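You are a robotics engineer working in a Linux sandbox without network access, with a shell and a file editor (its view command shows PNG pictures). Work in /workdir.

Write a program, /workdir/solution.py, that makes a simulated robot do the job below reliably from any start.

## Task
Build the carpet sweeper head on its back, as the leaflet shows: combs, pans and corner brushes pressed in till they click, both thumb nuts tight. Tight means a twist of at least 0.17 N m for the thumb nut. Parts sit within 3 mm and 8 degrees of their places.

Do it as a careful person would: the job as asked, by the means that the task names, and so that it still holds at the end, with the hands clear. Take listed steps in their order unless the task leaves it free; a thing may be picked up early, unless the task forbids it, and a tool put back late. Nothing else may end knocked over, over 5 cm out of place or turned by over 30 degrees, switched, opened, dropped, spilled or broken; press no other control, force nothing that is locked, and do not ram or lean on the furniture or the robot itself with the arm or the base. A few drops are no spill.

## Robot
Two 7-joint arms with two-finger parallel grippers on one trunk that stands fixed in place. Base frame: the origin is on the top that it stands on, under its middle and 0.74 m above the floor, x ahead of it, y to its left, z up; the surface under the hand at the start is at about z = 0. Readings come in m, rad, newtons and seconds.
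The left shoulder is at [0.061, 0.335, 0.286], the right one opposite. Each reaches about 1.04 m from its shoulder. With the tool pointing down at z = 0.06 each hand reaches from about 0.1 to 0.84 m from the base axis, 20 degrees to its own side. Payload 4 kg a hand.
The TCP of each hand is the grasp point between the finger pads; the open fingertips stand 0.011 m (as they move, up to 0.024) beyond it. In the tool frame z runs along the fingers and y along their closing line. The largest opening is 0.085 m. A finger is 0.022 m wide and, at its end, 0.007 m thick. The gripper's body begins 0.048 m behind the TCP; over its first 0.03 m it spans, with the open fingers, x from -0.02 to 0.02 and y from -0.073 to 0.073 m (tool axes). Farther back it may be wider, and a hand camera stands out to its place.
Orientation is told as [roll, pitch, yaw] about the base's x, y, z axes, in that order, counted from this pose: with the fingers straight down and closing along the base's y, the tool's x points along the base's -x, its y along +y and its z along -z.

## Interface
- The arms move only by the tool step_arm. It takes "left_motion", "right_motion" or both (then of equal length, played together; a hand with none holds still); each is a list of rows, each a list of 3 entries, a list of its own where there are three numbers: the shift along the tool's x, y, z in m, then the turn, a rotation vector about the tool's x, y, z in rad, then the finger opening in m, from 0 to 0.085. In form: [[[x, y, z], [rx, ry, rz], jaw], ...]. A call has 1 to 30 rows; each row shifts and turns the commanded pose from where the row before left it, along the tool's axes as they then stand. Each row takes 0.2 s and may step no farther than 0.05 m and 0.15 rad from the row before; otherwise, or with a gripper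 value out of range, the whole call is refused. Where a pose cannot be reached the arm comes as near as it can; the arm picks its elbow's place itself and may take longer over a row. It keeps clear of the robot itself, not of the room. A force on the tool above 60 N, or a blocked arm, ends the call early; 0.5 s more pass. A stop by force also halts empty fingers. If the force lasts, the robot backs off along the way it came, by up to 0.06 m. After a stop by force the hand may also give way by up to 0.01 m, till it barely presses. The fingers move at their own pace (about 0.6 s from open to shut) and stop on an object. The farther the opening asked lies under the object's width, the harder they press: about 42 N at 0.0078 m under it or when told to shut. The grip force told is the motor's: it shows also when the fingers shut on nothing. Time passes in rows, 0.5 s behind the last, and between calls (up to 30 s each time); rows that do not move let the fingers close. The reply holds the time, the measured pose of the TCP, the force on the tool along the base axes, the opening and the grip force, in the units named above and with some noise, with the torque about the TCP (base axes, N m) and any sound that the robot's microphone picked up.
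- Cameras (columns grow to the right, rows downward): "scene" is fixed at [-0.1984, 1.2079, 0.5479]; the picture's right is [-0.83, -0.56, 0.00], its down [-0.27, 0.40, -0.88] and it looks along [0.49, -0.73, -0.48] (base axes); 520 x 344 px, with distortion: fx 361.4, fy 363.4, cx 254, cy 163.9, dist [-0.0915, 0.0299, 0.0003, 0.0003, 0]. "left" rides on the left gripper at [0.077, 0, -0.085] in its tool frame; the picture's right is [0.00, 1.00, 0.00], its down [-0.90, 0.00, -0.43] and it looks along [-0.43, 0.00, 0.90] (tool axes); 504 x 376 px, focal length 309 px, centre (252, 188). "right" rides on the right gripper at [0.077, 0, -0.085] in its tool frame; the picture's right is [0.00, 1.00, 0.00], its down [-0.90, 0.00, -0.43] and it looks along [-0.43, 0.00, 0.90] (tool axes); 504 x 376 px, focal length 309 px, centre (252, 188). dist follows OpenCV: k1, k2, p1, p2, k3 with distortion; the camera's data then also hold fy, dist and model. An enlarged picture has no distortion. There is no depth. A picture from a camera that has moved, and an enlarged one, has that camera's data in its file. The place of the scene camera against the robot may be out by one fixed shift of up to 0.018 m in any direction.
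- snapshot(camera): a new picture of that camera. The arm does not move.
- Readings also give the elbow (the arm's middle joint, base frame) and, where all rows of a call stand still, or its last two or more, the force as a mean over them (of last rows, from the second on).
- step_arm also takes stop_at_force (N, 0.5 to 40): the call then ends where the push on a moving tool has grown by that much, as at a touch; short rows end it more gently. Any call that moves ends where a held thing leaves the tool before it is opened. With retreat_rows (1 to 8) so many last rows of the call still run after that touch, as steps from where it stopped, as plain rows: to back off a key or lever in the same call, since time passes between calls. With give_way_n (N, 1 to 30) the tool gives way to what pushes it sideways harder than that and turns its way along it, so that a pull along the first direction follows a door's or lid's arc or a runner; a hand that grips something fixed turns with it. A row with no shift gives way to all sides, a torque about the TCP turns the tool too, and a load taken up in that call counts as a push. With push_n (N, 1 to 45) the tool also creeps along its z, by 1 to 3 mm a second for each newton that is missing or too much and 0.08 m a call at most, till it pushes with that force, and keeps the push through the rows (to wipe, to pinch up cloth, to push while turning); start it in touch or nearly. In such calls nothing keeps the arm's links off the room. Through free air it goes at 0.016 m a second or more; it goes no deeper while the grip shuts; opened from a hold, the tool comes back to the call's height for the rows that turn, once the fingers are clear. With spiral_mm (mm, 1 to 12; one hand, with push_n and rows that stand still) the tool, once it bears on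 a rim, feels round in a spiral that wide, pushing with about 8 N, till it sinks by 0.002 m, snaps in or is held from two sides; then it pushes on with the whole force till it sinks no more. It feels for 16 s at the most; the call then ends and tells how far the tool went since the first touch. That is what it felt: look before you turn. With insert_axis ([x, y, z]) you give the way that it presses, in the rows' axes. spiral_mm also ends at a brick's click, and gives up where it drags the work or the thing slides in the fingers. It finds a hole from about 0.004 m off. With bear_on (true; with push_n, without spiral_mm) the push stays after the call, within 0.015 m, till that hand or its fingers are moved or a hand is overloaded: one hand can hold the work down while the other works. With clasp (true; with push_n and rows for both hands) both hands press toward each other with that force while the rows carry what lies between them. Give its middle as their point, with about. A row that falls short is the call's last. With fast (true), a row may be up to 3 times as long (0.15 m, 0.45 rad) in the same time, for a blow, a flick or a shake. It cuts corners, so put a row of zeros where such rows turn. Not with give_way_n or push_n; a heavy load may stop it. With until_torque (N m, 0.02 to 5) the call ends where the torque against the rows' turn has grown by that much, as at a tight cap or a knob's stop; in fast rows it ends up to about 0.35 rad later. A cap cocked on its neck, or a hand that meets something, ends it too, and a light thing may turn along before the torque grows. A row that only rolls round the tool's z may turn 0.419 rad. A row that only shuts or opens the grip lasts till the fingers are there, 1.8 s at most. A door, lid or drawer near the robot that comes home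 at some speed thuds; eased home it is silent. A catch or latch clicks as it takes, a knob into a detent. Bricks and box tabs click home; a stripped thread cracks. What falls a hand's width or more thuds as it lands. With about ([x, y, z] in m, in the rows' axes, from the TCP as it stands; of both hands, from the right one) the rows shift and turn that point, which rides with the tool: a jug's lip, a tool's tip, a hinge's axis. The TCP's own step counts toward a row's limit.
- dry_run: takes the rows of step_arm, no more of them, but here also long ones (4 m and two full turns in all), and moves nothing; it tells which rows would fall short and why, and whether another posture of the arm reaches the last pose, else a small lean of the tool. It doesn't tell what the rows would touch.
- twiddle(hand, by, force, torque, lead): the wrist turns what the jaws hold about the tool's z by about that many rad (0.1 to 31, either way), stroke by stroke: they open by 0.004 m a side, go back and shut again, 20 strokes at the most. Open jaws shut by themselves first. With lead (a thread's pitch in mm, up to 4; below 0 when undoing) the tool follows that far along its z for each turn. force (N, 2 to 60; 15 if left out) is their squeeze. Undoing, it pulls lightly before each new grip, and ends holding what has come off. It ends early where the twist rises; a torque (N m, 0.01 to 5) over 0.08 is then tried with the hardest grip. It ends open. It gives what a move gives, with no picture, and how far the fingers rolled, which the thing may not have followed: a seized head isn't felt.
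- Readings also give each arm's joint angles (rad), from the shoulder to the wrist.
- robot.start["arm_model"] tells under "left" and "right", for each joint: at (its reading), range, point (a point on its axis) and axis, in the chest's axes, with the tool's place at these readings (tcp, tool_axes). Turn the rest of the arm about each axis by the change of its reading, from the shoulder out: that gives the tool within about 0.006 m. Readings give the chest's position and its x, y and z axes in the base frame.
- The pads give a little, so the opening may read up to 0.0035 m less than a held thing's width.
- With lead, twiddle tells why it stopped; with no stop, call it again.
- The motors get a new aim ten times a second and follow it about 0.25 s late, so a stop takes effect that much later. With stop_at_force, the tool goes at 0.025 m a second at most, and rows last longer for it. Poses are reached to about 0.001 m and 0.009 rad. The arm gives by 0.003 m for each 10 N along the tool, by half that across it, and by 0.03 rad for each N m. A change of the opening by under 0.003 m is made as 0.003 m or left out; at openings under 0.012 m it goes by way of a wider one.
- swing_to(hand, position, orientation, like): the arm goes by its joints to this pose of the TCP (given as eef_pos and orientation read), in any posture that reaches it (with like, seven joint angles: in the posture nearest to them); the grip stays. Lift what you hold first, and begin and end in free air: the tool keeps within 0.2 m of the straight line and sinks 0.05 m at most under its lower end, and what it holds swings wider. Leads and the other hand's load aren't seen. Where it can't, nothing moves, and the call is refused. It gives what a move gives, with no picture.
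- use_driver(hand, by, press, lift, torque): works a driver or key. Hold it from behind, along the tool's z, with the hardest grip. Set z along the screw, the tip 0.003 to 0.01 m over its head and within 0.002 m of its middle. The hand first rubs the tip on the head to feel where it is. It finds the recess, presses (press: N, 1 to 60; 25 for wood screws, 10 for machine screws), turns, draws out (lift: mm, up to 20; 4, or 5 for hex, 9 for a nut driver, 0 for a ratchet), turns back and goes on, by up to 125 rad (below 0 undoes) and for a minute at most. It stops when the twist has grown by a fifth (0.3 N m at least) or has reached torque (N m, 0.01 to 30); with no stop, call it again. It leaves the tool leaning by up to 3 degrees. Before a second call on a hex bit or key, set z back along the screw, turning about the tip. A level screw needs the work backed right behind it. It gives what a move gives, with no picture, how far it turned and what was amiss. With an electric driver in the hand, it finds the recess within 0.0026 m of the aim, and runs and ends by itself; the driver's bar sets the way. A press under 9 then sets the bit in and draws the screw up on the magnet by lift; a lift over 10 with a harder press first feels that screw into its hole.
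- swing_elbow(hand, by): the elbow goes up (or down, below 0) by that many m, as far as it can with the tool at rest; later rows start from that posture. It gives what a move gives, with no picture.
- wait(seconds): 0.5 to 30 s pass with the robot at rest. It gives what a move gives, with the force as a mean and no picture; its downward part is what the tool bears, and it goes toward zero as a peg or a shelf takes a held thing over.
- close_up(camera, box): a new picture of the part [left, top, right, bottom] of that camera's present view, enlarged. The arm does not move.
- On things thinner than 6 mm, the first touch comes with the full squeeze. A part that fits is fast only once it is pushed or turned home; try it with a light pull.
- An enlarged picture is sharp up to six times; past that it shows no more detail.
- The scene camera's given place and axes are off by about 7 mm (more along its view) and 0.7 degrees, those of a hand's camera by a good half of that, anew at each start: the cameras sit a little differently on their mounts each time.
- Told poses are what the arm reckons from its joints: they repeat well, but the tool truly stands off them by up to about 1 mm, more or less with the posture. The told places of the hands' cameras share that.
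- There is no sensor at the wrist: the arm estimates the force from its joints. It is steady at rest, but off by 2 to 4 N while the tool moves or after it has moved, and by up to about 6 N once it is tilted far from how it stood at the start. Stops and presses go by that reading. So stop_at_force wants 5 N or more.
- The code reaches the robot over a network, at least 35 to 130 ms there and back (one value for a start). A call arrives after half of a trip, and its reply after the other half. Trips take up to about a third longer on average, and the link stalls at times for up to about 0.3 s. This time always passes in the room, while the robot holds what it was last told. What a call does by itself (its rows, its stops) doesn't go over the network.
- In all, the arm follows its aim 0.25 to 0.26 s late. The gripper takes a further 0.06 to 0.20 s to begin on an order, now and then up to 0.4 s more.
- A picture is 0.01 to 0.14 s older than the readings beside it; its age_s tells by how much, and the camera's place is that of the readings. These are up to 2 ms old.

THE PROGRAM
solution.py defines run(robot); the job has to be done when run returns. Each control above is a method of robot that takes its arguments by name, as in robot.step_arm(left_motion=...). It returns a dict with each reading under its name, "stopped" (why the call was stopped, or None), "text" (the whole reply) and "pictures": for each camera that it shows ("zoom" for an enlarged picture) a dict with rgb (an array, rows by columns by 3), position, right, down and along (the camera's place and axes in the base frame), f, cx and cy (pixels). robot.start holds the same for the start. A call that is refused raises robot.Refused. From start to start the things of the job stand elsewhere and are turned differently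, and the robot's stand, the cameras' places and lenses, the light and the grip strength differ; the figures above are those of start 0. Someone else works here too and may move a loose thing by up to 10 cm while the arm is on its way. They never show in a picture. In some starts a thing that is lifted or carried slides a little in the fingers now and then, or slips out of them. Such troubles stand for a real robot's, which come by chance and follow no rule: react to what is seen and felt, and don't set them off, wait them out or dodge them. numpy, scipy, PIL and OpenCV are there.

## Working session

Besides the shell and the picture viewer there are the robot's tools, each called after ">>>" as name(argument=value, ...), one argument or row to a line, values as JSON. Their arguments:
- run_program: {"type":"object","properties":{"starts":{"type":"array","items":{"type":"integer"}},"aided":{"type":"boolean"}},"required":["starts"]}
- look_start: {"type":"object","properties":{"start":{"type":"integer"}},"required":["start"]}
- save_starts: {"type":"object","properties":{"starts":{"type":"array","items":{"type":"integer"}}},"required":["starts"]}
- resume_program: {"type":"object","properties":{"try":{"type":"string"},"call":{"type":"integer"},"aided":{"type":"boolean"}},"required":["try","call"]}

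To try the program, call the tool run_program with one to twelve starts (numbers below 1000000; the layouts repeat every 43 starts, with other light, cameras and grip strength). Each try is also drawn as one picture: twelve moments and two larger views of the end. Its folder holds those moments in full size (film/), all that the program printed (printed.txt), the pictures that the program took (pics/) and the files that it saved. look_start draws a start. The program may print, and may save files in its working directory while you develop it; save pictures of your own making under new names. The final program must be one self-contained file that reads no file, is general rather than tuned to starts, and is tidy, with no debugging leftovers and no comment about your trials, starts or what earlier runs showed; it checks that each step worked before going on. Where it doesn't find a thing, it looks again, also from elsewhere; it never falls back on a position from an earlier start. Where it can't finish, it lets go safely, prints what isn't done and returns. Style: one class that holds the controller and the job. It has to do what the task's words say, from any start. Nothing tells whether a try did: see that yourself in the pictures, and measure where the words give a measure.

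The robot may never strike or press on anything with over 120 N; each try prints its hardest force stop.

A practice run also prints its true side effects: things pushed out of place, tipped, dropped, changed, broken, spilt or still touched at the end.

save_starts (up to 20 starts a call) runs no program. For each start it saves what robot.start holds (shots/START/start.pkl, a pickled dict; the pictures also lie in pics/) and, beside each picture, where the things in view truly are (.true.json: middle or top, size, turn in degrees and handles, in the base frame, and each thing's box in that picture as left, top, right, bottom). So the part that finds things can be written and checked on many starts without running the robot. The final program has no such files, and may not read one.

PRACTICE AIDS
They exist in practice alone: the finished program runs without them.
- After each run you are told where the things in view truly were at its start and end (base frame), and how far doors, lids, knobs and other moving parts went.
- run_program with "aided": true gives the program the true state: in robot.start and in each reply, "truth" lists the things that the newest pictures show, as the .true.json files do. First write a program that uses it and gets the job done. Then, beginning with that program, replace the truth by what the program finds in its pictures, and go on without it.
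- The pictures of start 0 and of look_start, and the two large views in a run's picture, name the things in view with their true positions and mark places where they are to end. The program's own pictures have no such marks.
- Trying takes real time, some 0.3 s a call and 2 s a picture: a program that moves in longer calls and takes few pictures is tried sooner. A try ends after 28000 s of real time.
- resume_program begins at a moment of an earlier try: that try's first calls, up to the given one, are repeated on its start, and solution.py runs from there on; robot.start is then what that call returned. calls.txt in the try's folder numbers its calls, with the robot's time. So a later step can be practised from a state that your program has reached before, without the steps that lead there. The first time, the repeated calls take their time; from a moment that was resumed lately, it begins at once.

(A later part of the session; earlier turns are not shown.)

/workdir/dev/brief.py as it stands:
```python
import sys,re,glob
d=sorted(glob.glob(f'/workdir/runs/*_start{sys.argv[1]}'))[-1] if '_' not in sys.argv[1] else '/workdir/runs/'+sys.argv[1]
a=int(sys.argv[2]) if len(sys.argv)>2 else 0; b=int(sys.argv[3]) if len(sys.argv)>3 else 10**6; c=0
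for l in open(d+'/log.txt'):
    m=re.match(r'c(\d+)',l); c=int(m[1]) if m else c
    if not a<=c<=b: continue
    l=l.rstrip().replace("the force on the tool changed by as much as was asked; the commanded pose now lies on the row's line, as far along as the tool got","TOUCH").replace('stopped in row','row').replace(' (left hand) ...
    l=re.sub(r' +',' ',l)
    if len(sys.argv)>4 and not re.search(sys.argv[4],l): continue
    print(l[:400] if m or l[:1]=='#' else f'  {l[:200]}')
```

```bash
cd /workdir; for s in 91 93 95 99 107 121 125; do rm -rf runs/043_start$s; done; rm -rf runs/042_*; python3 dev/brief.py 043_start96 95 300 | grep -v settle | cut -c1-200
```

```text
c98 t180 r _lw/lower/feel n8 [240.9 162.8 51.2] F [-1.1, 0.7, 0.4] o3.2 g44
c101 t183 r _lw/lower/touch_down n3 [241.8 163.1 51.5] F [-1.59, 0.08, 0.54] o3.2 g44
c102 t185 r lower/touch_down/feel n8 [241.7 163.5 43.2] F [-2.2, -0.4, 2.3] o3.2 g44 row 8: TOUCH
c103 t187 r lower/touch_down/bear n4 [241.8 162.8 43. ] F [-2.69, 0.6, 3.13] o3.2 g44
c104 t188 r lower/press/bear n4 [241.9 163.1 42.9] F [-2.94, -0.77, 7.28] o3.2 g44
c105 t189 r lower/press/bear n4 [241.6 163.4 41.9] F [-2.57, -2.04, 13.06] o3.2 g44 heard: snap
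c106 t191 r lower/press/bear n4 [241.5 163.4 41.9] F [-3.21, -2.9, 19.86] o3.2 g44
c107 t192 r lower/press/bear n4 [241.6 163.4 41.9] F [-2.0, 1.84, 6.63] o3.2 g44
# lower comb True [-0.1 0.3 -0.5]
c108 t194 r let_go/release/set_jaw n2 [241.6 163.2 41.8] F [-1.87, 0.61, 1.05] o12.8 g0
c109 t195 r let_go/release/back_off n5 [241.1 162.1 84.1] F [-1.1, 0.4, 0.2] o12.8 g0
c111 t203 r take/park/travel n30 [ 452.6 -531.3 402.3] F [-1.6, 1.6, -0.3] o85.2 g0
c112 t206 r take/park/travel n11 [ 188. -707.5 418.9] F [-1.5, 1.8, 0.0] o85.2 g0
c114 t210 l take/travel n17 [382. 498.9 157.5] F [0.9, 0.2, -0.5] o85.2 g0
c115 view 19 take/_lk
   fit pan mask q0.69 [2.4 1. 2.6] [-0. -0.2 0.1]
   fit pan q0.65 [-0.1 1.2 0.2] [-0. 0. -0.]
   fit pan mask q0.67 [2.4 1. 2.5] [-0. -0.2 0.1]
   fit pan q0.64 [-0.1 1.2 0.2] [-0. 0. -0.]
c117 t212 l take/stand_off n5 [374. 502.3 83.2] F [0.64, 0.63, -0.47] o14.4 g0
c118 view 20 take/_lk
   fit pan mask q0.53 [ 0.2 -1.4 3.5] [-0. -0.1 -0.2]
   fit pan q0.56 [-1.1 1.7 0.1] [-0. 0. 0.2]
   fit pan mask q0.53 [ 0.1 -1.5 3.4] [-0. -0.1 -0.2]
   fit pan q0.63 [-1.1 1.8 0.1] [-0. 0. 0.2]
c120 t216 l take/grip/feel n9 [367. 501.5 43.4] F [0.2, 0.2, -0.1] o14.4 g0
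c121 t217 l grip/shut/set_jaw n2 [367. 501.6 43.3] F [0.18, 0.31, 0.03] o6.0 g47
c122 view 21 take/grip/_lk
   fit pan q0.27 [-2.8 -0. -0.3] [-0.1 0.3 0.4]
   fit pan q0.68 [ 1.7 0.1 -6.5] [ 0.1 2.6 -0.7]
c123 t219 l n4 [366.8 501.4 73.5] F [1.1, 0.4, -2.4] o6.0 g47
c125 t222 l insert/take_aim/travel n12 [362.5 172.4 187.8] F [0.0, 0.2, -2.0] o6.0 g48
c126 view 22 insert/take_aim/_lk
   fit ? q0.90 [ 0.2 0.1 -0. ] [ 0. 0.2 -0. ]
   fit housing mask q0.59 [ 1.2 -4.5 0.6] [-0.1 -0.1 0.2]
   fit housing q0.53 [-0.6 0. 0.1] [-0. -0. 0.]
   fit housing mask q0.58 [ 1.2 -4.5 0.6] [-0.1 -0.1 0.2]
   fit housing q0.54 [-0.6 0. 0.1] [-0. -0. 0.]
c127 t225 l insert/take_aim n7 [364.6 169.5 86.3] F [-0.8, -0.8, 2.8] o6.0 g47
c128 view 23 insert/take_aim/_lk
   fit ? q0.86 [ 0. 0.3 -0.1] [-0.4 0. 0.2]
   fit housing q0.51 [-1.9 -1.9 0.9] [-0. -0.4 -0. ]
   fit housing q0.27 [-0.3 -0.2 0.1] [-0. -0. -0.1]
c134 t231 l _lw/lower/feel n8 [362.2 167.3 86.1] F [0.7, 1.6, 3.6] o6.0 g48 row 3: TOUCH
# lower pan False [ 0.1 -0.2 43.8]
c136 t233 l insert/take_aim/travel n5 [361.4 165.7 187.8] F [1.1, -0.2, -0.6] o6.0 g47
c137 view 24 insert/take_aim/_lk
   fit ? q0.88 [-0. -0.1 -0.2] [ 0.1 0.1 -0.1]
   fit housing mask q0.57 [2.5 1.8 0.8] [-0. -0.1 -0.1]
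   fit housing q0.53 [-0.8 0.3 0.1] [-0. -0. 0.1]
   fit housing mask q0.58 [2.4 1.7 0.7] [-0. -0.1 -0.1]
   fit housing q0.53 [-0.8 0.3 0.1] [-0. -0. 0.1]
c138 t236 l insert/take_aim n7 [362.8 170.1 84.2] F [-0.6, 0.3, -1.3] o6.0 g48
c140 view 25 insert/take_aim/_lk
   fit ? q0.90 [ 0.1 -0.1 -0.1] [ 0.2 -0.1 -0.1]
   fit housing q0.37 [ 1.3 1.5 -0.5] [0. 0.2 0.1]
   fit housing q0.31 [-0.5 0. 0. ] [ 0. -0. 0.1]
c148 t246 l _lw/lower/feel n8 [365.9 171.5 50.4] F [-1.7, 0.2, 3.5] o6.0 g48
c155 t253 l _lw/lower/touch_down n3 [366.2 171. 49. ] F [0.84, 2.61, 6.28] o6.0 g47
c156 t254 l lower/touch_down/feel n8 [366. 170.8 49.6] F [0.2, 0.9, 3.9] o6.0 g48 row 4: TOUCH
c157 t256 l lower/touch_down/bear n4 [365.8 170.4 49.1] F [1.29, 1.62, 5.06] o6.0 g47
# lower pan False [ 0.3 -0.6 9.3]
c159 t257 l insert/take_aim/travel n6 [366.7 170.8 185.5] F [0.4, 0.4, -0.4] o6.0 g47
c160 view 26 insert/take_aim/_lk
   fit ? q0.89 [-0.1 -0.1 -0.1] [ 0.1 0.9 -0. ]
   fit housing mask q0.57 [-1.4 -3.3 0.7] [-0.1 -0.1 -0.5]
   fit housing q0.52 [-0.6 0.1 0.1] [-0. -0. 0.1]
   fit housing mask q0.59 [-1.5 -3.4 0.6] [-0.1 -0.1 -0.4]
   fit housing q0.56 [-0.6 0.1 0.1] [-0. -0. 0.1]
c161 t261 l insert/take_aim n7 [363.2 167.5 85.1] F [0.4, 0.8, 5.0] o6.0 g47
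c163 view 27 insert/take_aim/_lk
   fit ? q0.85 [-0.1 0.3 -0. ] [-0.6 0.1 0.3]
   fit housing q0.57 [-1.8 -1.5 0.9] [-0. -0.4 -0.2]
   fit housing q0.30 [-0.6 0. 0. ] [ 0. -0. 0.1]
c171 t270 l _lw/lower/feel n8 [363.9 166.7 84.4] F [0.1, 0.5, 3.3] o6.0 g48 row 3: TOUCH
# lower pan False [ 0.9 0.7 42.5]
c173 t272 l insert/take_aim/travel n5 [361.2 164.5 188. ] F [0.7, 0.3, -1.0] o6.0 g48
c174 view 28 insert/take_aim/_lk
   fit ? q0.87 [ 0. -0.2 -0.2] [ 0.3 -0. -0.2]
   fit housing mask q0.56 [2.5 1.4 0.9] [-0. -0.1 0.1]
   fit housing q0.53 [-0.6 0.5 0.2] [-0. -0. 0.1]
   fit housing mask q0.57 [2.5 1.5 1. ] [-0. -0.1 0. ]
   fit housing q0.53 [-0.6 0.4 0.2] [-0. -0. 0.1]
c175 t276 l insert/take_aim n7 [363.8 167.5 85.2] F [0.0, 0.6, 3.1] o6.0 g47
c177 view 29 insert/take_aim/_lk
   fit ? q0.69 [ 0. 0.2 -0.2] [-0.5 0.2 0.3]
   fit ? q0.82 [-0. 0.2 -0.1] [-0.7 0.2 0.2]
   fit housing q0.30 [-0.1 1.5 0.2] [ 0. -0.1 0. ]
   fit housing q0.35 [-0.4 0.1 0. ] [-0. -0. -0.1]
c185 t285 l _lw/lower/feel n8 [360.5 170.8 74.1] F [0.3, -0.6, -1.1] o6.0 g47 row 4: TOUCH
# lower pan False [-1.3 3. 33.8]
c187 t286 l insert/take_aim/travel n5 [363.7 167.2 189.3] F [1.3, -0.6, -0.9] o6.0 g48
c188 view 30 insert/take_aim/_lk
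   fit ? q0.60 [-0.1 -0.1 -0.3] [ 0.4 0.7 -0.4]
   fit ? q0.90 [ 0.1 -0.3 -0.7] [ 1. 1.1 -0.3]
   fit housing mask q0.54 [ 0.7 -0.6 0.7] [-0. -0.1 -0.2]
   fit housing q0.53 [-0.7 0.1 0.1] [-0. -0. 0.1]
   fit housing mask q0.55 [ 0.8 -0.4 0.8] [-0. -0.1 -0.2]
   fit housing q0.54 [-0.6 0.2 0.2] [-0. -0. 0.1]
c189 t290 l insert/take_aim n7 [363.1 167.4 82.8] F [-0.5, 1.3, 0.1] o6.0 g47
c190 view 31 insert/take_aim/_lk
   fit ? q0.86 [-0. 0.2 -0. ] [-0.2 0.1 0. ]
   fit housing q0.34 [ 0.4 1.4 -0. ] [ 0.1 -0.1 0.6]
   fit housing q0.33 [-0.2 -0. 0. ] [ 0. -0. -0.]
# Trouble: the housing is not where it just was.
c191 t292 l withdraw n3 [362.4 167.3 118.1] F [-0.5, -0.9, -1.4] o6.0 g47
c193 t294 l insert/take_aim/travel n5 [363.9 167.7 188. ] F [0.6, 0.2, -1.2] o6.0 g47
c194 view 32 insert/take_aim/_lk
   fit ? q0.88 [ 0. -0.1 0. ] [ 0.1 -0.1 -0.1]
   fit housing mask q0.57 [ 0.8 -0.4 0.6] [-0.1 -0.1 -0. ]
   fit housing q0.54 [-0.5 0.1 0.1] [-0. -0. 0.]
   fit housing mask q0.57 [ 0.9 -0.2 0.8] [-0. -0.1 -0. ]
   fit housing q0.54 [-0.5 0.2 0.1] [-0. -0. 0.]
c195 t298 l insert/take_aim n7 [363.4 166.5 84.5] F [-0.8, 1.3, 3.5] o6.0 g47
c196 view 33 insert/take_aim/_lk
   fit ? q0.85 [-0. 0.2 -0. ] [-0.4 0.2 0.2]
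   fit housing q0.58 [-1.5 -1.7 1.1] [-0. -0.4 -0.1]
   fit housing q0.32 [-0.6 0. 0. ] [ 0. -0. 0.1]
c201 t303 l _lw/lower/feel n8 [361.9 164.3 84.6] F [0.4, 0.5, 3.7] o6.0 g48 row 3: TOUCH
# lower pan False [ 0.1 -0.8 43.5]
c203 t304 l insert/take_aim/travel n5 [361.1 163.1 187.4] F [0.5, 0.0, -0.4] o6.0 g48
c204 view 34 insert/take_aim/_lk
   fit ? q0.89 [ 0. -0.1 -0.2] [ 0.2 -0.1 -0.1]
   fit housing mask q0.58 [2.1 1.1 0.7] [-0. -0.1 -0.1]
   fit housing q0.52 [-0.5 0.1 0.1] [-0. -0. 0.]
   fit housing mask q0.58 [2.1 1.1 0.6] [-0.1 -0.1 -0.1]
   fit housing q0.52 [-0.6 0.1 0.1] [-0. -0. 0.]
c205 t308 l insert/take_aim n7 [364.2 166.4 84.1] F [-0.9, 1.8, 4.7] o6.0 g48
c207 view 35 insert/take_aim/_lk
   fit ? q0.81 [-0. 0.3 -0.1] [-0.4 0. 0.2]
   fit housing q0.60 [-1.8 -1.8 1.1] [ 0. -0.4 0.1]
   fit housing q0.41 [-0.4 0.2 0.1] [ 0. -0. -0.]
c212 t314 l _lw/lower/feel n8 [362.6 165.4 83.1] F [0.6, 1.0, 1.9] o6.0 g47 row 3: TOUCH
# lower pan False [ 1.1 0.7 42.2]
c214 t316 l insert/take_aim/travel n5 [360.9 163.8 186.4] F [0.3, 0.7, -0.6] o6.0 g48
c215 view 36 insert/take_aim/_lk
   fit ? q0.87 [ 0.1 -0.3 -0.3] [ 0.4 0.2 -0.2]
   fit housing mask q0.58 [2.6 1.7 0.7] [-0. -0.1 -0.1]
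   fit housing q0.52 [-0.7 0.1 0.2] [-0. -0.1 -0. ]
   fit housing mask q0.57 [2.6 1.8 0.9] [-0. -0.1 -0.1]
   fit housing q0.53 [-0.6 0.2 0.2] [-0. -0.1 -0. ]
c216 t319 l insert/take_aim n7 [363.4 165.6 84.3] F [0.6, 1.7, 5.8] o6.0 g47
c217 view 37 insert/take_aim/_lk
   fit ? q0.85 [-0. 0.2 -0.1] [-0.3 -0.1 0.1]
   fit housing q0.40 [ 1.5 2.6 -0.6] [ 0. 0.1 -0.2]
   fit housing q0.39 [-0.4 -0.1 0.1] [ 0. -0. 0.]
c225 t328 l _lw/lower/feel n7 [367.6 168.6 48.8] F [-1.2, 0.6, 2.4] o6.0 g48
c231 t334 l _lw/lower/touch_down n3 [367.3 168.6 47. ] F [1.66, 0.21, 5.33] o6.0 g47
c232 t335 l lower/touch_down/feel n8 [367.7 168.5 47.4] F [-1.4, 0.4, 3.0] o6.0 g47 row 4: TOUCH
c233 t336 l lower/touch_down/bear n4 [367.6 168.3 46.6] F [-0.01, -0.14, 4.1] o6.0 g48
# lower pan False [ 0.8 -0.3 8.6]
c235 t338 l insert/take_aim/travel n6 [366.4 168.5 185. ] F [1.5, -0.1, -1.1] o6.0 g47
c236 view 38 insert/take_aim/_lk
   fit ? q0.88 [-0.1 -0.3 -0.1] [ 0.4 0.4 -0.2]
   fit housing mask q0.56 [ 1.2 -2.5 0.7] [-0. -0.1 -0.1]
   fit housing q0.51 [-0.6 0.2 0.1] [-0. -0. -0.1]
   fit housing mask q0.55 [ 1.1 -2.6 0.5] [-0. -0.1 -0.1]
   fit housing q0.54 [-0.6 0.1 0.1] [-0. -0. -0.1]
c237 t342 l insert/take_aim n7 [366.1 165.4 83.3] F [-0.9, 2.4, 5.3] o6.0 g48
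c239 view 39 insert/take_aim/_lk
   fit ? q0.71 [ 0.2 0.1 -0.5] [-0.3 -0.1 0.2]
   fit housing q0.43 [ 1.3 2.2 -0.7] [ 0. 0.2 -0.1]
   fit housing q0.37 [-0.3 0.1 0.1] [ 0. -0. 0.]
c247 t351 l _lw/lower/feel n8 [365.5 169.6 73.9] F [-0.7, 3.1, 10.2] o8.0 g48 row 5: TOUCH
# lower pan False [-0.2 2. 36.8]
c249 t353 l insert/take_aim/travel n5 [367.7 164.5 181.8] F [1.0, 0.6, -1.5] o6.0 g48
c250 view 40 insert/take_aim/_lk
   fit ? q0.87 [-0.3 -0.1 -0.2] [ 0.2 1.3 -0.1]
   fit housing mask q0.59 [-0.5 -2.5 0.6] [-0. -0.1 0.1]
   fit housing q0.52 [-0.7 0.1 0.1] [-0. -0. 0.]
   fit housing mask q0.58 [-0.5 -2.5 0.6] [-0. -0.1 0.1]
   fit housing q0.52 [-0.7 0. 0. ] [-0. -0. 0.]
c251 t357 l insert/take_aim n7 [366.1 165.5 82.7] F [-1.1, 1.9, 5.3] o6.0 g48
c253 view 41 insert/take_aim/_lk
   fit ? q0.83 [-0.1 0.2 -0.1] [-0.4 -0.1 0.1]
   fit housing q0.57 [-1.6 -1.5 1.1] [-0. -0.5 0. ]
   fit housing q0.32 [-0.3 0.2 0. ] [ 0. -0. -0.]
c261 t365 l _lw/lower/feel n8 [364.9 162.3 82.2] F [0.0, 0.6, 3.4] o6.0 g48 row 3: TOUCH
# lower pan False [ 0.6 -0.3 42.7]
c263 t367 l insert/take_aim/travel n5 [363.8 163.5 186.2] F [1.4, 0.7, -0.6] o6.0 g48
c264 view 42 insert/take_aim/_lk
   fit ? q0.85 [ 0.1 -0.2 -0.2] [ 0.4 0.3 -0.2]
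   fit housing mask q0.57 [2.1 1.4 0.7] [-0. -0.1 0. ]
   fit housing q0.54 [-0.6 0.2 0.1] [-0. -0. 0.]
   fit housing mask q0.58 [2.2 1.5 0.7] [-0. -0.1 0. ]
   fit housing q0.54 [-0.5 0.3 0.2] [-0. -0. 0.]
c265 t371 l insert/take_aim n7 [366. 166. 82.5] F [0.1, 2.0, 4.7] o6.0 g47
c267 view 43 insert/take_aim/_lk
   fit ? q0.84 [-0.1 0.2 -0.1] [-0.5 -0.1 0.2]
   fit housing q0.29 [-1. 0.1 0. ] [ 0.1 -0. 0.8]
   fit housing q0.42 [-0.2 0.1 0. ] [-0. -0. 0.]
c275 t380 l _lw/lower/feel n8 [366.5 166.8 48.2] F [0.1, 0.4, 3.3] o6.0 g47
c282 t387 l _lw/lower/touch_down n3 [366.5 166.7 48.2] F [1.94, -1.51, 18.66] o6.0 g47
c283 t389 l lower/touch_down/feel n8 [366.6 166.7 48.3] F [1.3, 0.1, 1.4] o6.0 g48 row 3: TOUCH
c284 t390 l lower/touch_down/bear n4 [366.8 166.7 48.1] F [-1.94, 1.9, 20.98] o6.0 g47
# lower pan False [ 1. -0.5 10.4]
# Trouble: the pan does not go into its seat.
c285 t392 l withdraw n6 [366.6 167.1 108.3] F [0.0, 0.0, -3.1] o6.0 g47
c287 t401 l set_down/travel n30 [420.6 10.3 117.3] F [-0.1, 0.6, -0.9] o6.0 g47
c288 t404 l set_down/travel n14 [ 544.3 -140. 115. ] F [0.7, 1.0, -1.1] o6.0 g48
c289 t408 l set_down/feel n15 [ 544.5 -140.6 43.5] F [0.5, 0.3, -0.4] o6.0 g47
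c290 t409 l set_down/touch_down n3 [ 544.5 -140.8 44. ] F [0.49, 0.31, -0.46] o6.0 g48
c291 t411 l set_down/touch_down/feel n8 [ 544.3 -141.3 40.1] F [0.6, 0.5, 1.1] o6.0 g47 row 6: TOUCH
c292 t412 l set_down/touch_down/bear n4 [ 544.2 -141.3 40.1] F [1.14, -0.05, 0.8] o6.0 g48
c293 t413 l let_go/release/set_jaw n2 [ 544.2 -141.1 39.4] F [0.99, 0.07, 0.72] o14.0 g0
c294 t415 l let_go/release/back_off n5 [ 533.9 -148.8 82.7] F [0.8, 0.3, -0.7] o14.0 g0
c296 t424 l take/park/travel n30 [448. 570.8 403.4] F [1.5, 0.1, -0.8] o85.2 g0
c297 t426 l take/park/travel n11 [181.3 705.5 418.1] F [1.6, -0.3, -0.1] o85.2 g0
c299 t433 r take/travel n29 [ 542.3 -140.5 156.7] F [-1.7, -0.3, 0.0] o85.2 g0
c300 view 44 take/_lk
   fit pan mask q0.93 [ 3.6 0.5 -1.4] [-0.2 0.2 -0.7]
   fit pan q0.89 [ 0.3 -0.2 -0.1] [-0. 0. -0.]
   fit pan mask q0.92 [ 3.7 0.5 -1.3] [-0.2 0.2 -0.7]
   fit pan q0.90 [ 0.3 -0.3 -0.1] [-0. 0. -0.]
```

```bash
cd /workdir; ls; ls runs; wc -l src/*.py
```

```text
__pycache__
dev
pics
runs
shots
solution.py
src
start0
v
043_start106
043_start118
043_start119
043_start120
043_start96
   193 src/1_geom.py
    94 src/2_models.py
   279 src/3_vision.py
   336 src/4_finding.py
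   416 src/5_planning.py
   809 src/6_builder.py
  2127 total
```

```bash
cd /workdir; cat src/1_geom.py src/2_models.py
```

```text
"""Build a carpet sweeper head with two arms, in the order of its leaflet.

Every thing is modelled by boxes and cylinders. It is found by its colour and measured by
fitting the model's edges to a hand camera's picture. A held part and its seat are measured
in the same picture, so that the errors of camera and arm drop out. Lengths are in metres,
those of the models in millimetres; a pose is a 4 x 4 matrix.
"""
from contextlib import suppress
from functools import lru_cache, partial
from itertools import product
from types import SimpleNamespace as Record

import cv2
import numpy as np
from numpy.linalg import inv, norm
from scipy.optimize import linear_sum_assignment
from scipy.spatial import cKDTree
from scipy.spatial.transform import Rotation

MM = 0.001
PI = np.pi
BOTH = (-1, 1)
HANDS = ("left", "right")
OTHER = {"left": "right", "right": "left"}
SIDE = {"left": 1, "right": -1}


# ---------------------------------------------------------------- poses

def pose(position=(0, 0, 0), turn=(0, 0, 0)):
    result = np.eye(4)
    result[:3, :3] = cv2.Rodrigues(np.array(turn, float))[0]
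    result[:3, 3] = position
    return result


def shift(x=0.0, y=0.0, z=0.0):
    return pose((x, y, z))


def spin(x=0.0, y=0.0, z=0.0):
    return pose(turn=(x, y, z))


def apply(frame, points):
    return np.asarray(points) @ frame[:3, :3].T + frame[:3, 3]


def turn_of(frame):
    return Rotation.from_matrix(frame[:3, :3]).as_rotvec()


def wrap(angle):
    return (angle + PI) % (2 * PI) - PI


def gap(a, b):
    """Distance between two poses as seen from above."""
    return norm(a[:2, 3] - b[:2, 3])


def upright(frame):
    """The pose at that place and heading that stands flat on the table."""
    return pose((*frame[:2, 3], 0), (0, 0, np.arctan2(frame[1, 0], frame[0, 0])))


def plumb(tool):
    """The tool's frame, turned about the closing line so that its z points as nearly down as it can."""
    return tool @ spin(y=np.arctan2(-tool[2, 0], -tool[2, 2]))


DOWN = spin(x=PI)
READING_ZERO = spin(y=PI)
NOMINAL_MOUNT = shift(0.0768, 0, -0.0846) @ spin(y=-0.445) @ spin(z=PI / 2)


# ---------------------------------------------------------------- solids

def box(x0, x1, y0, y1, z0, z1, round_about=-1):
    return [min(x0, x1), min(y0, y1), min(z0, z1), max(x0, x1), max(y0, y1), max(z0, z1), round_about]


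def post(x, y, radius, z0, z1):
    return box(x - radius, x + radius, y - radius, y + radius, z0, z1, 2)


def axle(radius, x0, x1):
    return box(x0, x1, -radius, radius, -radius, radius, 0)


def solid(blocks):
    """The union of boxes and cylinders."""
    blocks = np.array(blocks, float)
    low, high, axis = blocks[:, :3] * MM, blocks[:, 3:6] * MM, blocks[:, 6].astype(int)
    return Record(middle=(low + high) / 2, half=(high - low) / 2, axis=axis, low=low.min(0), high=high.max(0),
                  radial=(axis[:, None] >= 0) & (np.arange(3) != axis[:, None]),
                  radius=norm(np.maximum(-low.min(0), high.max(0))))


def distance(shape, points):
    """Signed distance from each point to the solid."""
    offset = np.abs(points[:, None] - shape.middle)
    beyond = offset - shape.half
    is_round = shape.axis >= 0
    if is_round.any():
        radial = shape.radial[is_round]
        rim = norm(offset[:, is_round] * radial, axis=2) - (shape.half[is_round] * radial).max(1)
        end = (beyond[:, is_round] * ~radial).sum(2)
        beyond[:, is_round] = np.stack([rim, end, np.full_like(rim, -1)], 2)
    return (norm(np.maximum(beyond, 0), axis=2) + np.minimum(beyond.max(2), 0)).min(1)


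def passages(shape, points, ends, grow):
    """Where the line from each point (0) to its end (1) enters and leaves each block; NaN where it misses."""
    half = np.maximum(shape.half + grow, 0.1 * MM)
    start = (points[:, None] - shape.middle) / half
    way = (ends - points)[:, None] / half + 1e-9
    a = (way * way * shape.radial).sum(2) + 1e-12
    b = (start * way * shape.radial).sum(2)
    square = b * b - a * ((start * start * shape.radial).sum(2) - 1)
    root = np.sqrt(np.maximum(square, 0))
    enter = np.maximum((-start / way - 1 / np.abs(way)).max(2), (-b - root) / a)
    leave = np.minimum((-start / way + 1 / np.abs(way)).min(2), (-b + root) / a)
    return np.where((square > 0) & (leave > enter), (enter, leave), np.nan)


def crosses(shape, points, eye, grow=-0.05 * MM, behind=False):
    """Whether the solid lies between each point and the eye (or, with behind, anywhere on that line)."""
    enter, leave = passages(shape, points, eye, grow)
    return (np.isfinite(enter) if behind else (leave > 0) & (enter < 1)).any(1)


def spaced(length, step):
    """Evenly spread values within -1..1, about a step apart on that length."""
    count = max(1, round(length / step))
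    return (2 * np.arange(count) + 1) / count - 1


def modelled(blocks, step, holes=(), tinted=None, edgeless=()):
    """A solid with samples of its convex edges, and of the inside of its first (tinted) blocks."""
    shape, unit, rows = solid([*blocks, *edgeless]), np.eye(3), []
    shape.step, shape.edged = step * MM, len(blocks)
    for middle, half, axis in zip(shape.middle[:len(blocks)], shape.half, shape.axis):
        for k in range(3) if axis < 0 else [axis]:
            along, a, b = unit[k], unit[(k + 1) % 3], unit[(k + 2) % 3]
            if axis < 0:
                rows += [(middle + half * (t * along + i * a + j * b), along, a, b)
                         for t in spaced(2 * half[k], shape.step) for i in BOTH for j in BOTH]
                continue
            for angle in PI * spaced(max(2 * PI * half @ a, 10 * shape.step), shape.step):
                out = np.cos(angle) * a + np.sin(angle) * b
                rows += [(middle + half * (out + i * along), np.cross(along, out), out, along) for i in BOTH]
    points, tangents, a, b = np.array(rows).transpose(1, 0, 2)
    filled = sum(distance(shape, points + 0.15 * MM * (i * a + j * b)) < 0 for i in BOTH for j in BOTH)
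    shape.points, shape.tangents = points[filled == 1], tangents[filled == 1]
    for radius, z in holes:
        angle = PI * spaced(24, 1)
        out = np.c_[np.cos(angle), np.sin(angle), 0 * angle]
        shape.points = np.r_[shape.points, (radius * out + [0, 0, z]) * MM]
        shape.tangents = np.r_[shape.tangents, np.cross([0, 0, 1], out)]
    cloud = np.random.default_rng(0).uniform(shape.low, shape.high, (3000, 3))
    shape.filling = cloud[distance(solid([*blocks[:tinted], *edgeless]), cloud) < -0.6 * MM][:80]
    return shape


def edges_seen(shape, eye):
    """Points and tangents of the edges and cylinder flanks that show from the eye."""
    points, tangents = [shape.points], [shape.tangents]
    for middle, half, axis, radial in zip(shape.middle[:shape.edged], shape.half, shape.axis, shape.radial):
        towards, radius = (eye - middle) * radial, (half * radial).max()
        if axis < 0 or norm(towards) < 1.2 * radius:
            continue
        along, cosine = np.eye(3)[axis], radius / norm(towards)
        line = middle + cosine ** 2 * towards + np.outer(spaced(2 * half[axis], shape.step), half * along)
        aside = cosine * np.sqrt(1 - cosine ** 2) * np.cross(along, towards)
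        points += [line + aside, line - aside]
        tangents += [np.tile(along, (2 * len(line), 1))]
    points, tangents = np.vstack(points), np.vstack(tangents)
    shown = ~crosses(shape, points, eye)
    return points[shown], tangents[shown]


def skin(shape, step):
    """Points on the surface of a solid, for clearance checks."""
    found = []
    for middle, half, radial in zip(shape.middle, shape.half, shape.radial):
        grid = np.stack(np.meshgrid(*[np.linspace(-1, 1, 2 + int(2 * h / step)) for h in half]), -1).reshape(-1, 3)
        grid = grid[np.abs(grid).max(1) == 1]
        grid /= np.where(radial, np.maximum(1, norm(grid * radial, axis=1))[:, None], 1)
        found.append(middle + half * grid)
    return np.vstack(found)


# ---------------------------------------------------------------- the kit

def housing_shape():
    blocks = [box(-118, 118, -98, 98, 0, 4)] + [post(s * 135, t * 80, 14.85, 0, 44) for s in BOTH for t in BOTH]
    for s in BOTH:
        blocks += [box(-118, 118, s * 94.85, s * 98, 0, 43.9), box(s * 114.8, s * 118, -98, 98, 0, 43.9),
                   box(-88, 88, s * 37.5, s * 39.5, 1, 8.8), box(-88, 88, s * 54.5, s * 56.5, 1, 8.8),
                   box(s * 86, s * 90.5, -96, 96, 1, 37), box(s * 109.85, s * 116, -96, 96, 1, 37),
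                   post(s * 100.2, 0, 7, 1, 44), post(s * 100.2, 0, 3, 1, 59.5),
                   box(-114, 114, s * 97, s * 100.7, 17, 26.2),
                   box(s * 86, s * 90.5, -18.6, 18.6, 1, 44), box(s * 109.85, s * 116, -48.1, 48.1, 1, 44)]
        for t in BOTH:
            blocks += [box(s * 86, s * 90.5, t * 26.4, t * 48.1, 1, 44), box(s * 86, s * 90.5, t * 55.9, t * 96, 1, 44),
                       box(s * 109.85, s * 116, t * 55.9, t * 96, 1, 44), box(s * 116, s * 130, t * 69, t * 91, 0, 40),
                       post(s * 135, t * 80, 2.3, 1, 53.3)]
    return modelled(blocks, 3, tinted=1)


def rack_shape():
    blocks = [box(-95, 95, -25, 25, 0, 4.5)]
    for x in RACK_SLOTS:
        for s in BOTH:
            blocks += [box(x + s * 10.1, x + s * 15.2, y0, y1, 1, top)
                       for y0, y1, top in ((-12, 12, 27), (-12, -4, 34), (4, 12, 34))]
    return modelled(blocks, 3, tinted=1)


def cradle_shape():
    blocks = [box(-92, 92, -54.6, 54.6, 0, 4.5)]
    for s in BOTH:
        blocks += [box(s * 86, s * 92, y0, y1, 1, top)
                   for y0, y1, top in ((-54.6, 54.6, 25), (-54.6, -40, 32), (-32, 32, 32), (40, 54.6, 32))]
    return modelled(blocks, 3)


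RACK_SLOTS = (-78, -26, 26, 78)
SHAPES = {
    "housing": housing_shape(),
    "rack": rack_shape(),
    "cradle": cradle_shape(),
    "comb": modelled([box(-84.9, 84.9, -6.95, 6.95, 0.2, 3.8), box(-70, 70, -1.5, 1.5, 1, 37.7)], 2),
    "pan": modelled([box(-83.1, 83.1, -15.05, 15.05, 0, 1), box(-3, 3, -14.95, 14.95, 1, 39.95)]
                    + [box(-83.5, 83.5, s * 15.95, s * 18.5, 31.8, 32.4) for s in BOTH]
                    + [box(s * 83.55, s * 85.5, -16, 16, 31.8, 32.4) for s in BOTH], 2.5,
                    edgeless=[block for s in BOTH for x, y, z in ((83.1, 15.05, 0.5), (84.3, 16.8, 16)) for block in (
                        box(-x, x, s * (y - 2), s * y, z, z + 16), box(s * (x - 2), s * x, -y, y, z, z + 16))]),
    "wheel": modelled([axle(23.2, -4.5, 4.5), axle(21.7, -6, 6), axle(16.5, -6.25, 6.25), axle(4.5, -9, 9),
                       axle(3, -13.2, 13.2)], 1.5, tinted=2),
    "roller": modelled([axle(20.5, -64.5, -16.4), axle(20.5, 16.4, 64.5), axle(8.6, -78.2, 78.2),
                        axle(4.9, -85.1, 85.1), axle(3, -89.2, 89.2)], 2, tinted=2),
    "guard": modelled([box(-14.45, 14.45, -27.4, 27.4, 0.2, 7.8)]
                      + [box(s * 9.75, s * 14.45, -82.85, 82.85, 0.2, 7.8) for s in BOTH]
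                      + [box(-14.45, 14.45, s * 76.7, s * 82.85, 0.2, 7.8) for s in BOTH], 2,
                      holes=((3.55, 7.9), (3.55, 0.1))),
    "nut": modelled([post(0, 0, 12.4, 0, 10.5)], 1, holes=((3.2, 10.5), (3.2, 0))),
    "brush": modelled([post(0, 0, 13.9, 0.3, 9.8)], 1, edgeless=[post(0, 0, 12.5, 1, 19)]),
}
BULKS = dict(SHAPES, brush=modelled([post(0, 0, 13.9, 0, 19)], 1),
             leaflet=solid([box(-93 + 8.7 * k, 97, -210, 210, 0, 13.3 * (k + 1)) for k in range(20)]),
             wall=solid([box(115, 400, -1500, 1500, 0, 1000)]),
             fence=solid([box(-1000, 1000, 0, 1000, 0, 330)]),
             robot=solid([post(0, 0, 50, 0, 55), post(0, 0, 25, 0, 120), box(-100, 78, -28, 28, 105, 135),
                          post(-60, 0, 42, 105, 145), box(-60, 15, -18, 18, 120, 300),
                          box(-260, -30, -18, 18, 250, 900), post(60, 330, 47, 0, 340), post(60, -330, 47, 0, 340)]))
SKINS = {kind: skin(BULKS[kind], 0.005) for kind in SHAPES}


def fingertip(opening):
    """How far the fingertips stand beyond the TCP; they move on an arc."""
    return np.sqrt(0.0575 ** 2 - (opening / 2 - 0.0057) ** 2) - 0.0332


@lru_cache(maxsize=None)
def gripper(opening_mm):
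    """The hand at that opening: what hides things from its camera, and its surface in three degrees of detail."""
    y, tip = opening_mm / 2, fingertip(opening_mm * MM) / MM
    fingers, links = [], []
    for s in BOTH:
        fingers += [box(-11, 11, s * y, s * (y + 7.5), tip - 37.5, tip),
                    box(-7, 7, s * (y + 7), s * (y + 12), tip - 37.5, tip - 6)]
        links += [box(-14, 14, s * y, s * (y + 18), tip - 52, tip - 36),
                  box(-20, 20, s * y, s * (y + 32), tip - 62, tip - 43),
                  box(-20, 20, 0, s * (y / 2 + 52), -100, tip - 60)]
    body = [post(0, 0, 47, -330, -85), box(35, 104, -16, 16, -118, -76), box(-62, -35, -18, 18, -110, -66),
            box(30, 88, -46, 46, -165, -125)]
    return Record(shape=solid(fingers + links), fingers=skin(solid(fingers), 0.005),
                  links=skin(solid(links), 0.014), body=skin(solid(body), 0.03))


OPEN_PADS = modelled([block for s in BOTH for block in (
    box(-10.95, 11, s * 42.85, s * 49.55, -26.8, 7.8), box(0, 11.2, s * 44.27, s * 49.55, -25.8, 6.8),
    box(-8.5, 8.5, s * 42.85, s * 49.55, 0, 10.8))], 1.2)
```

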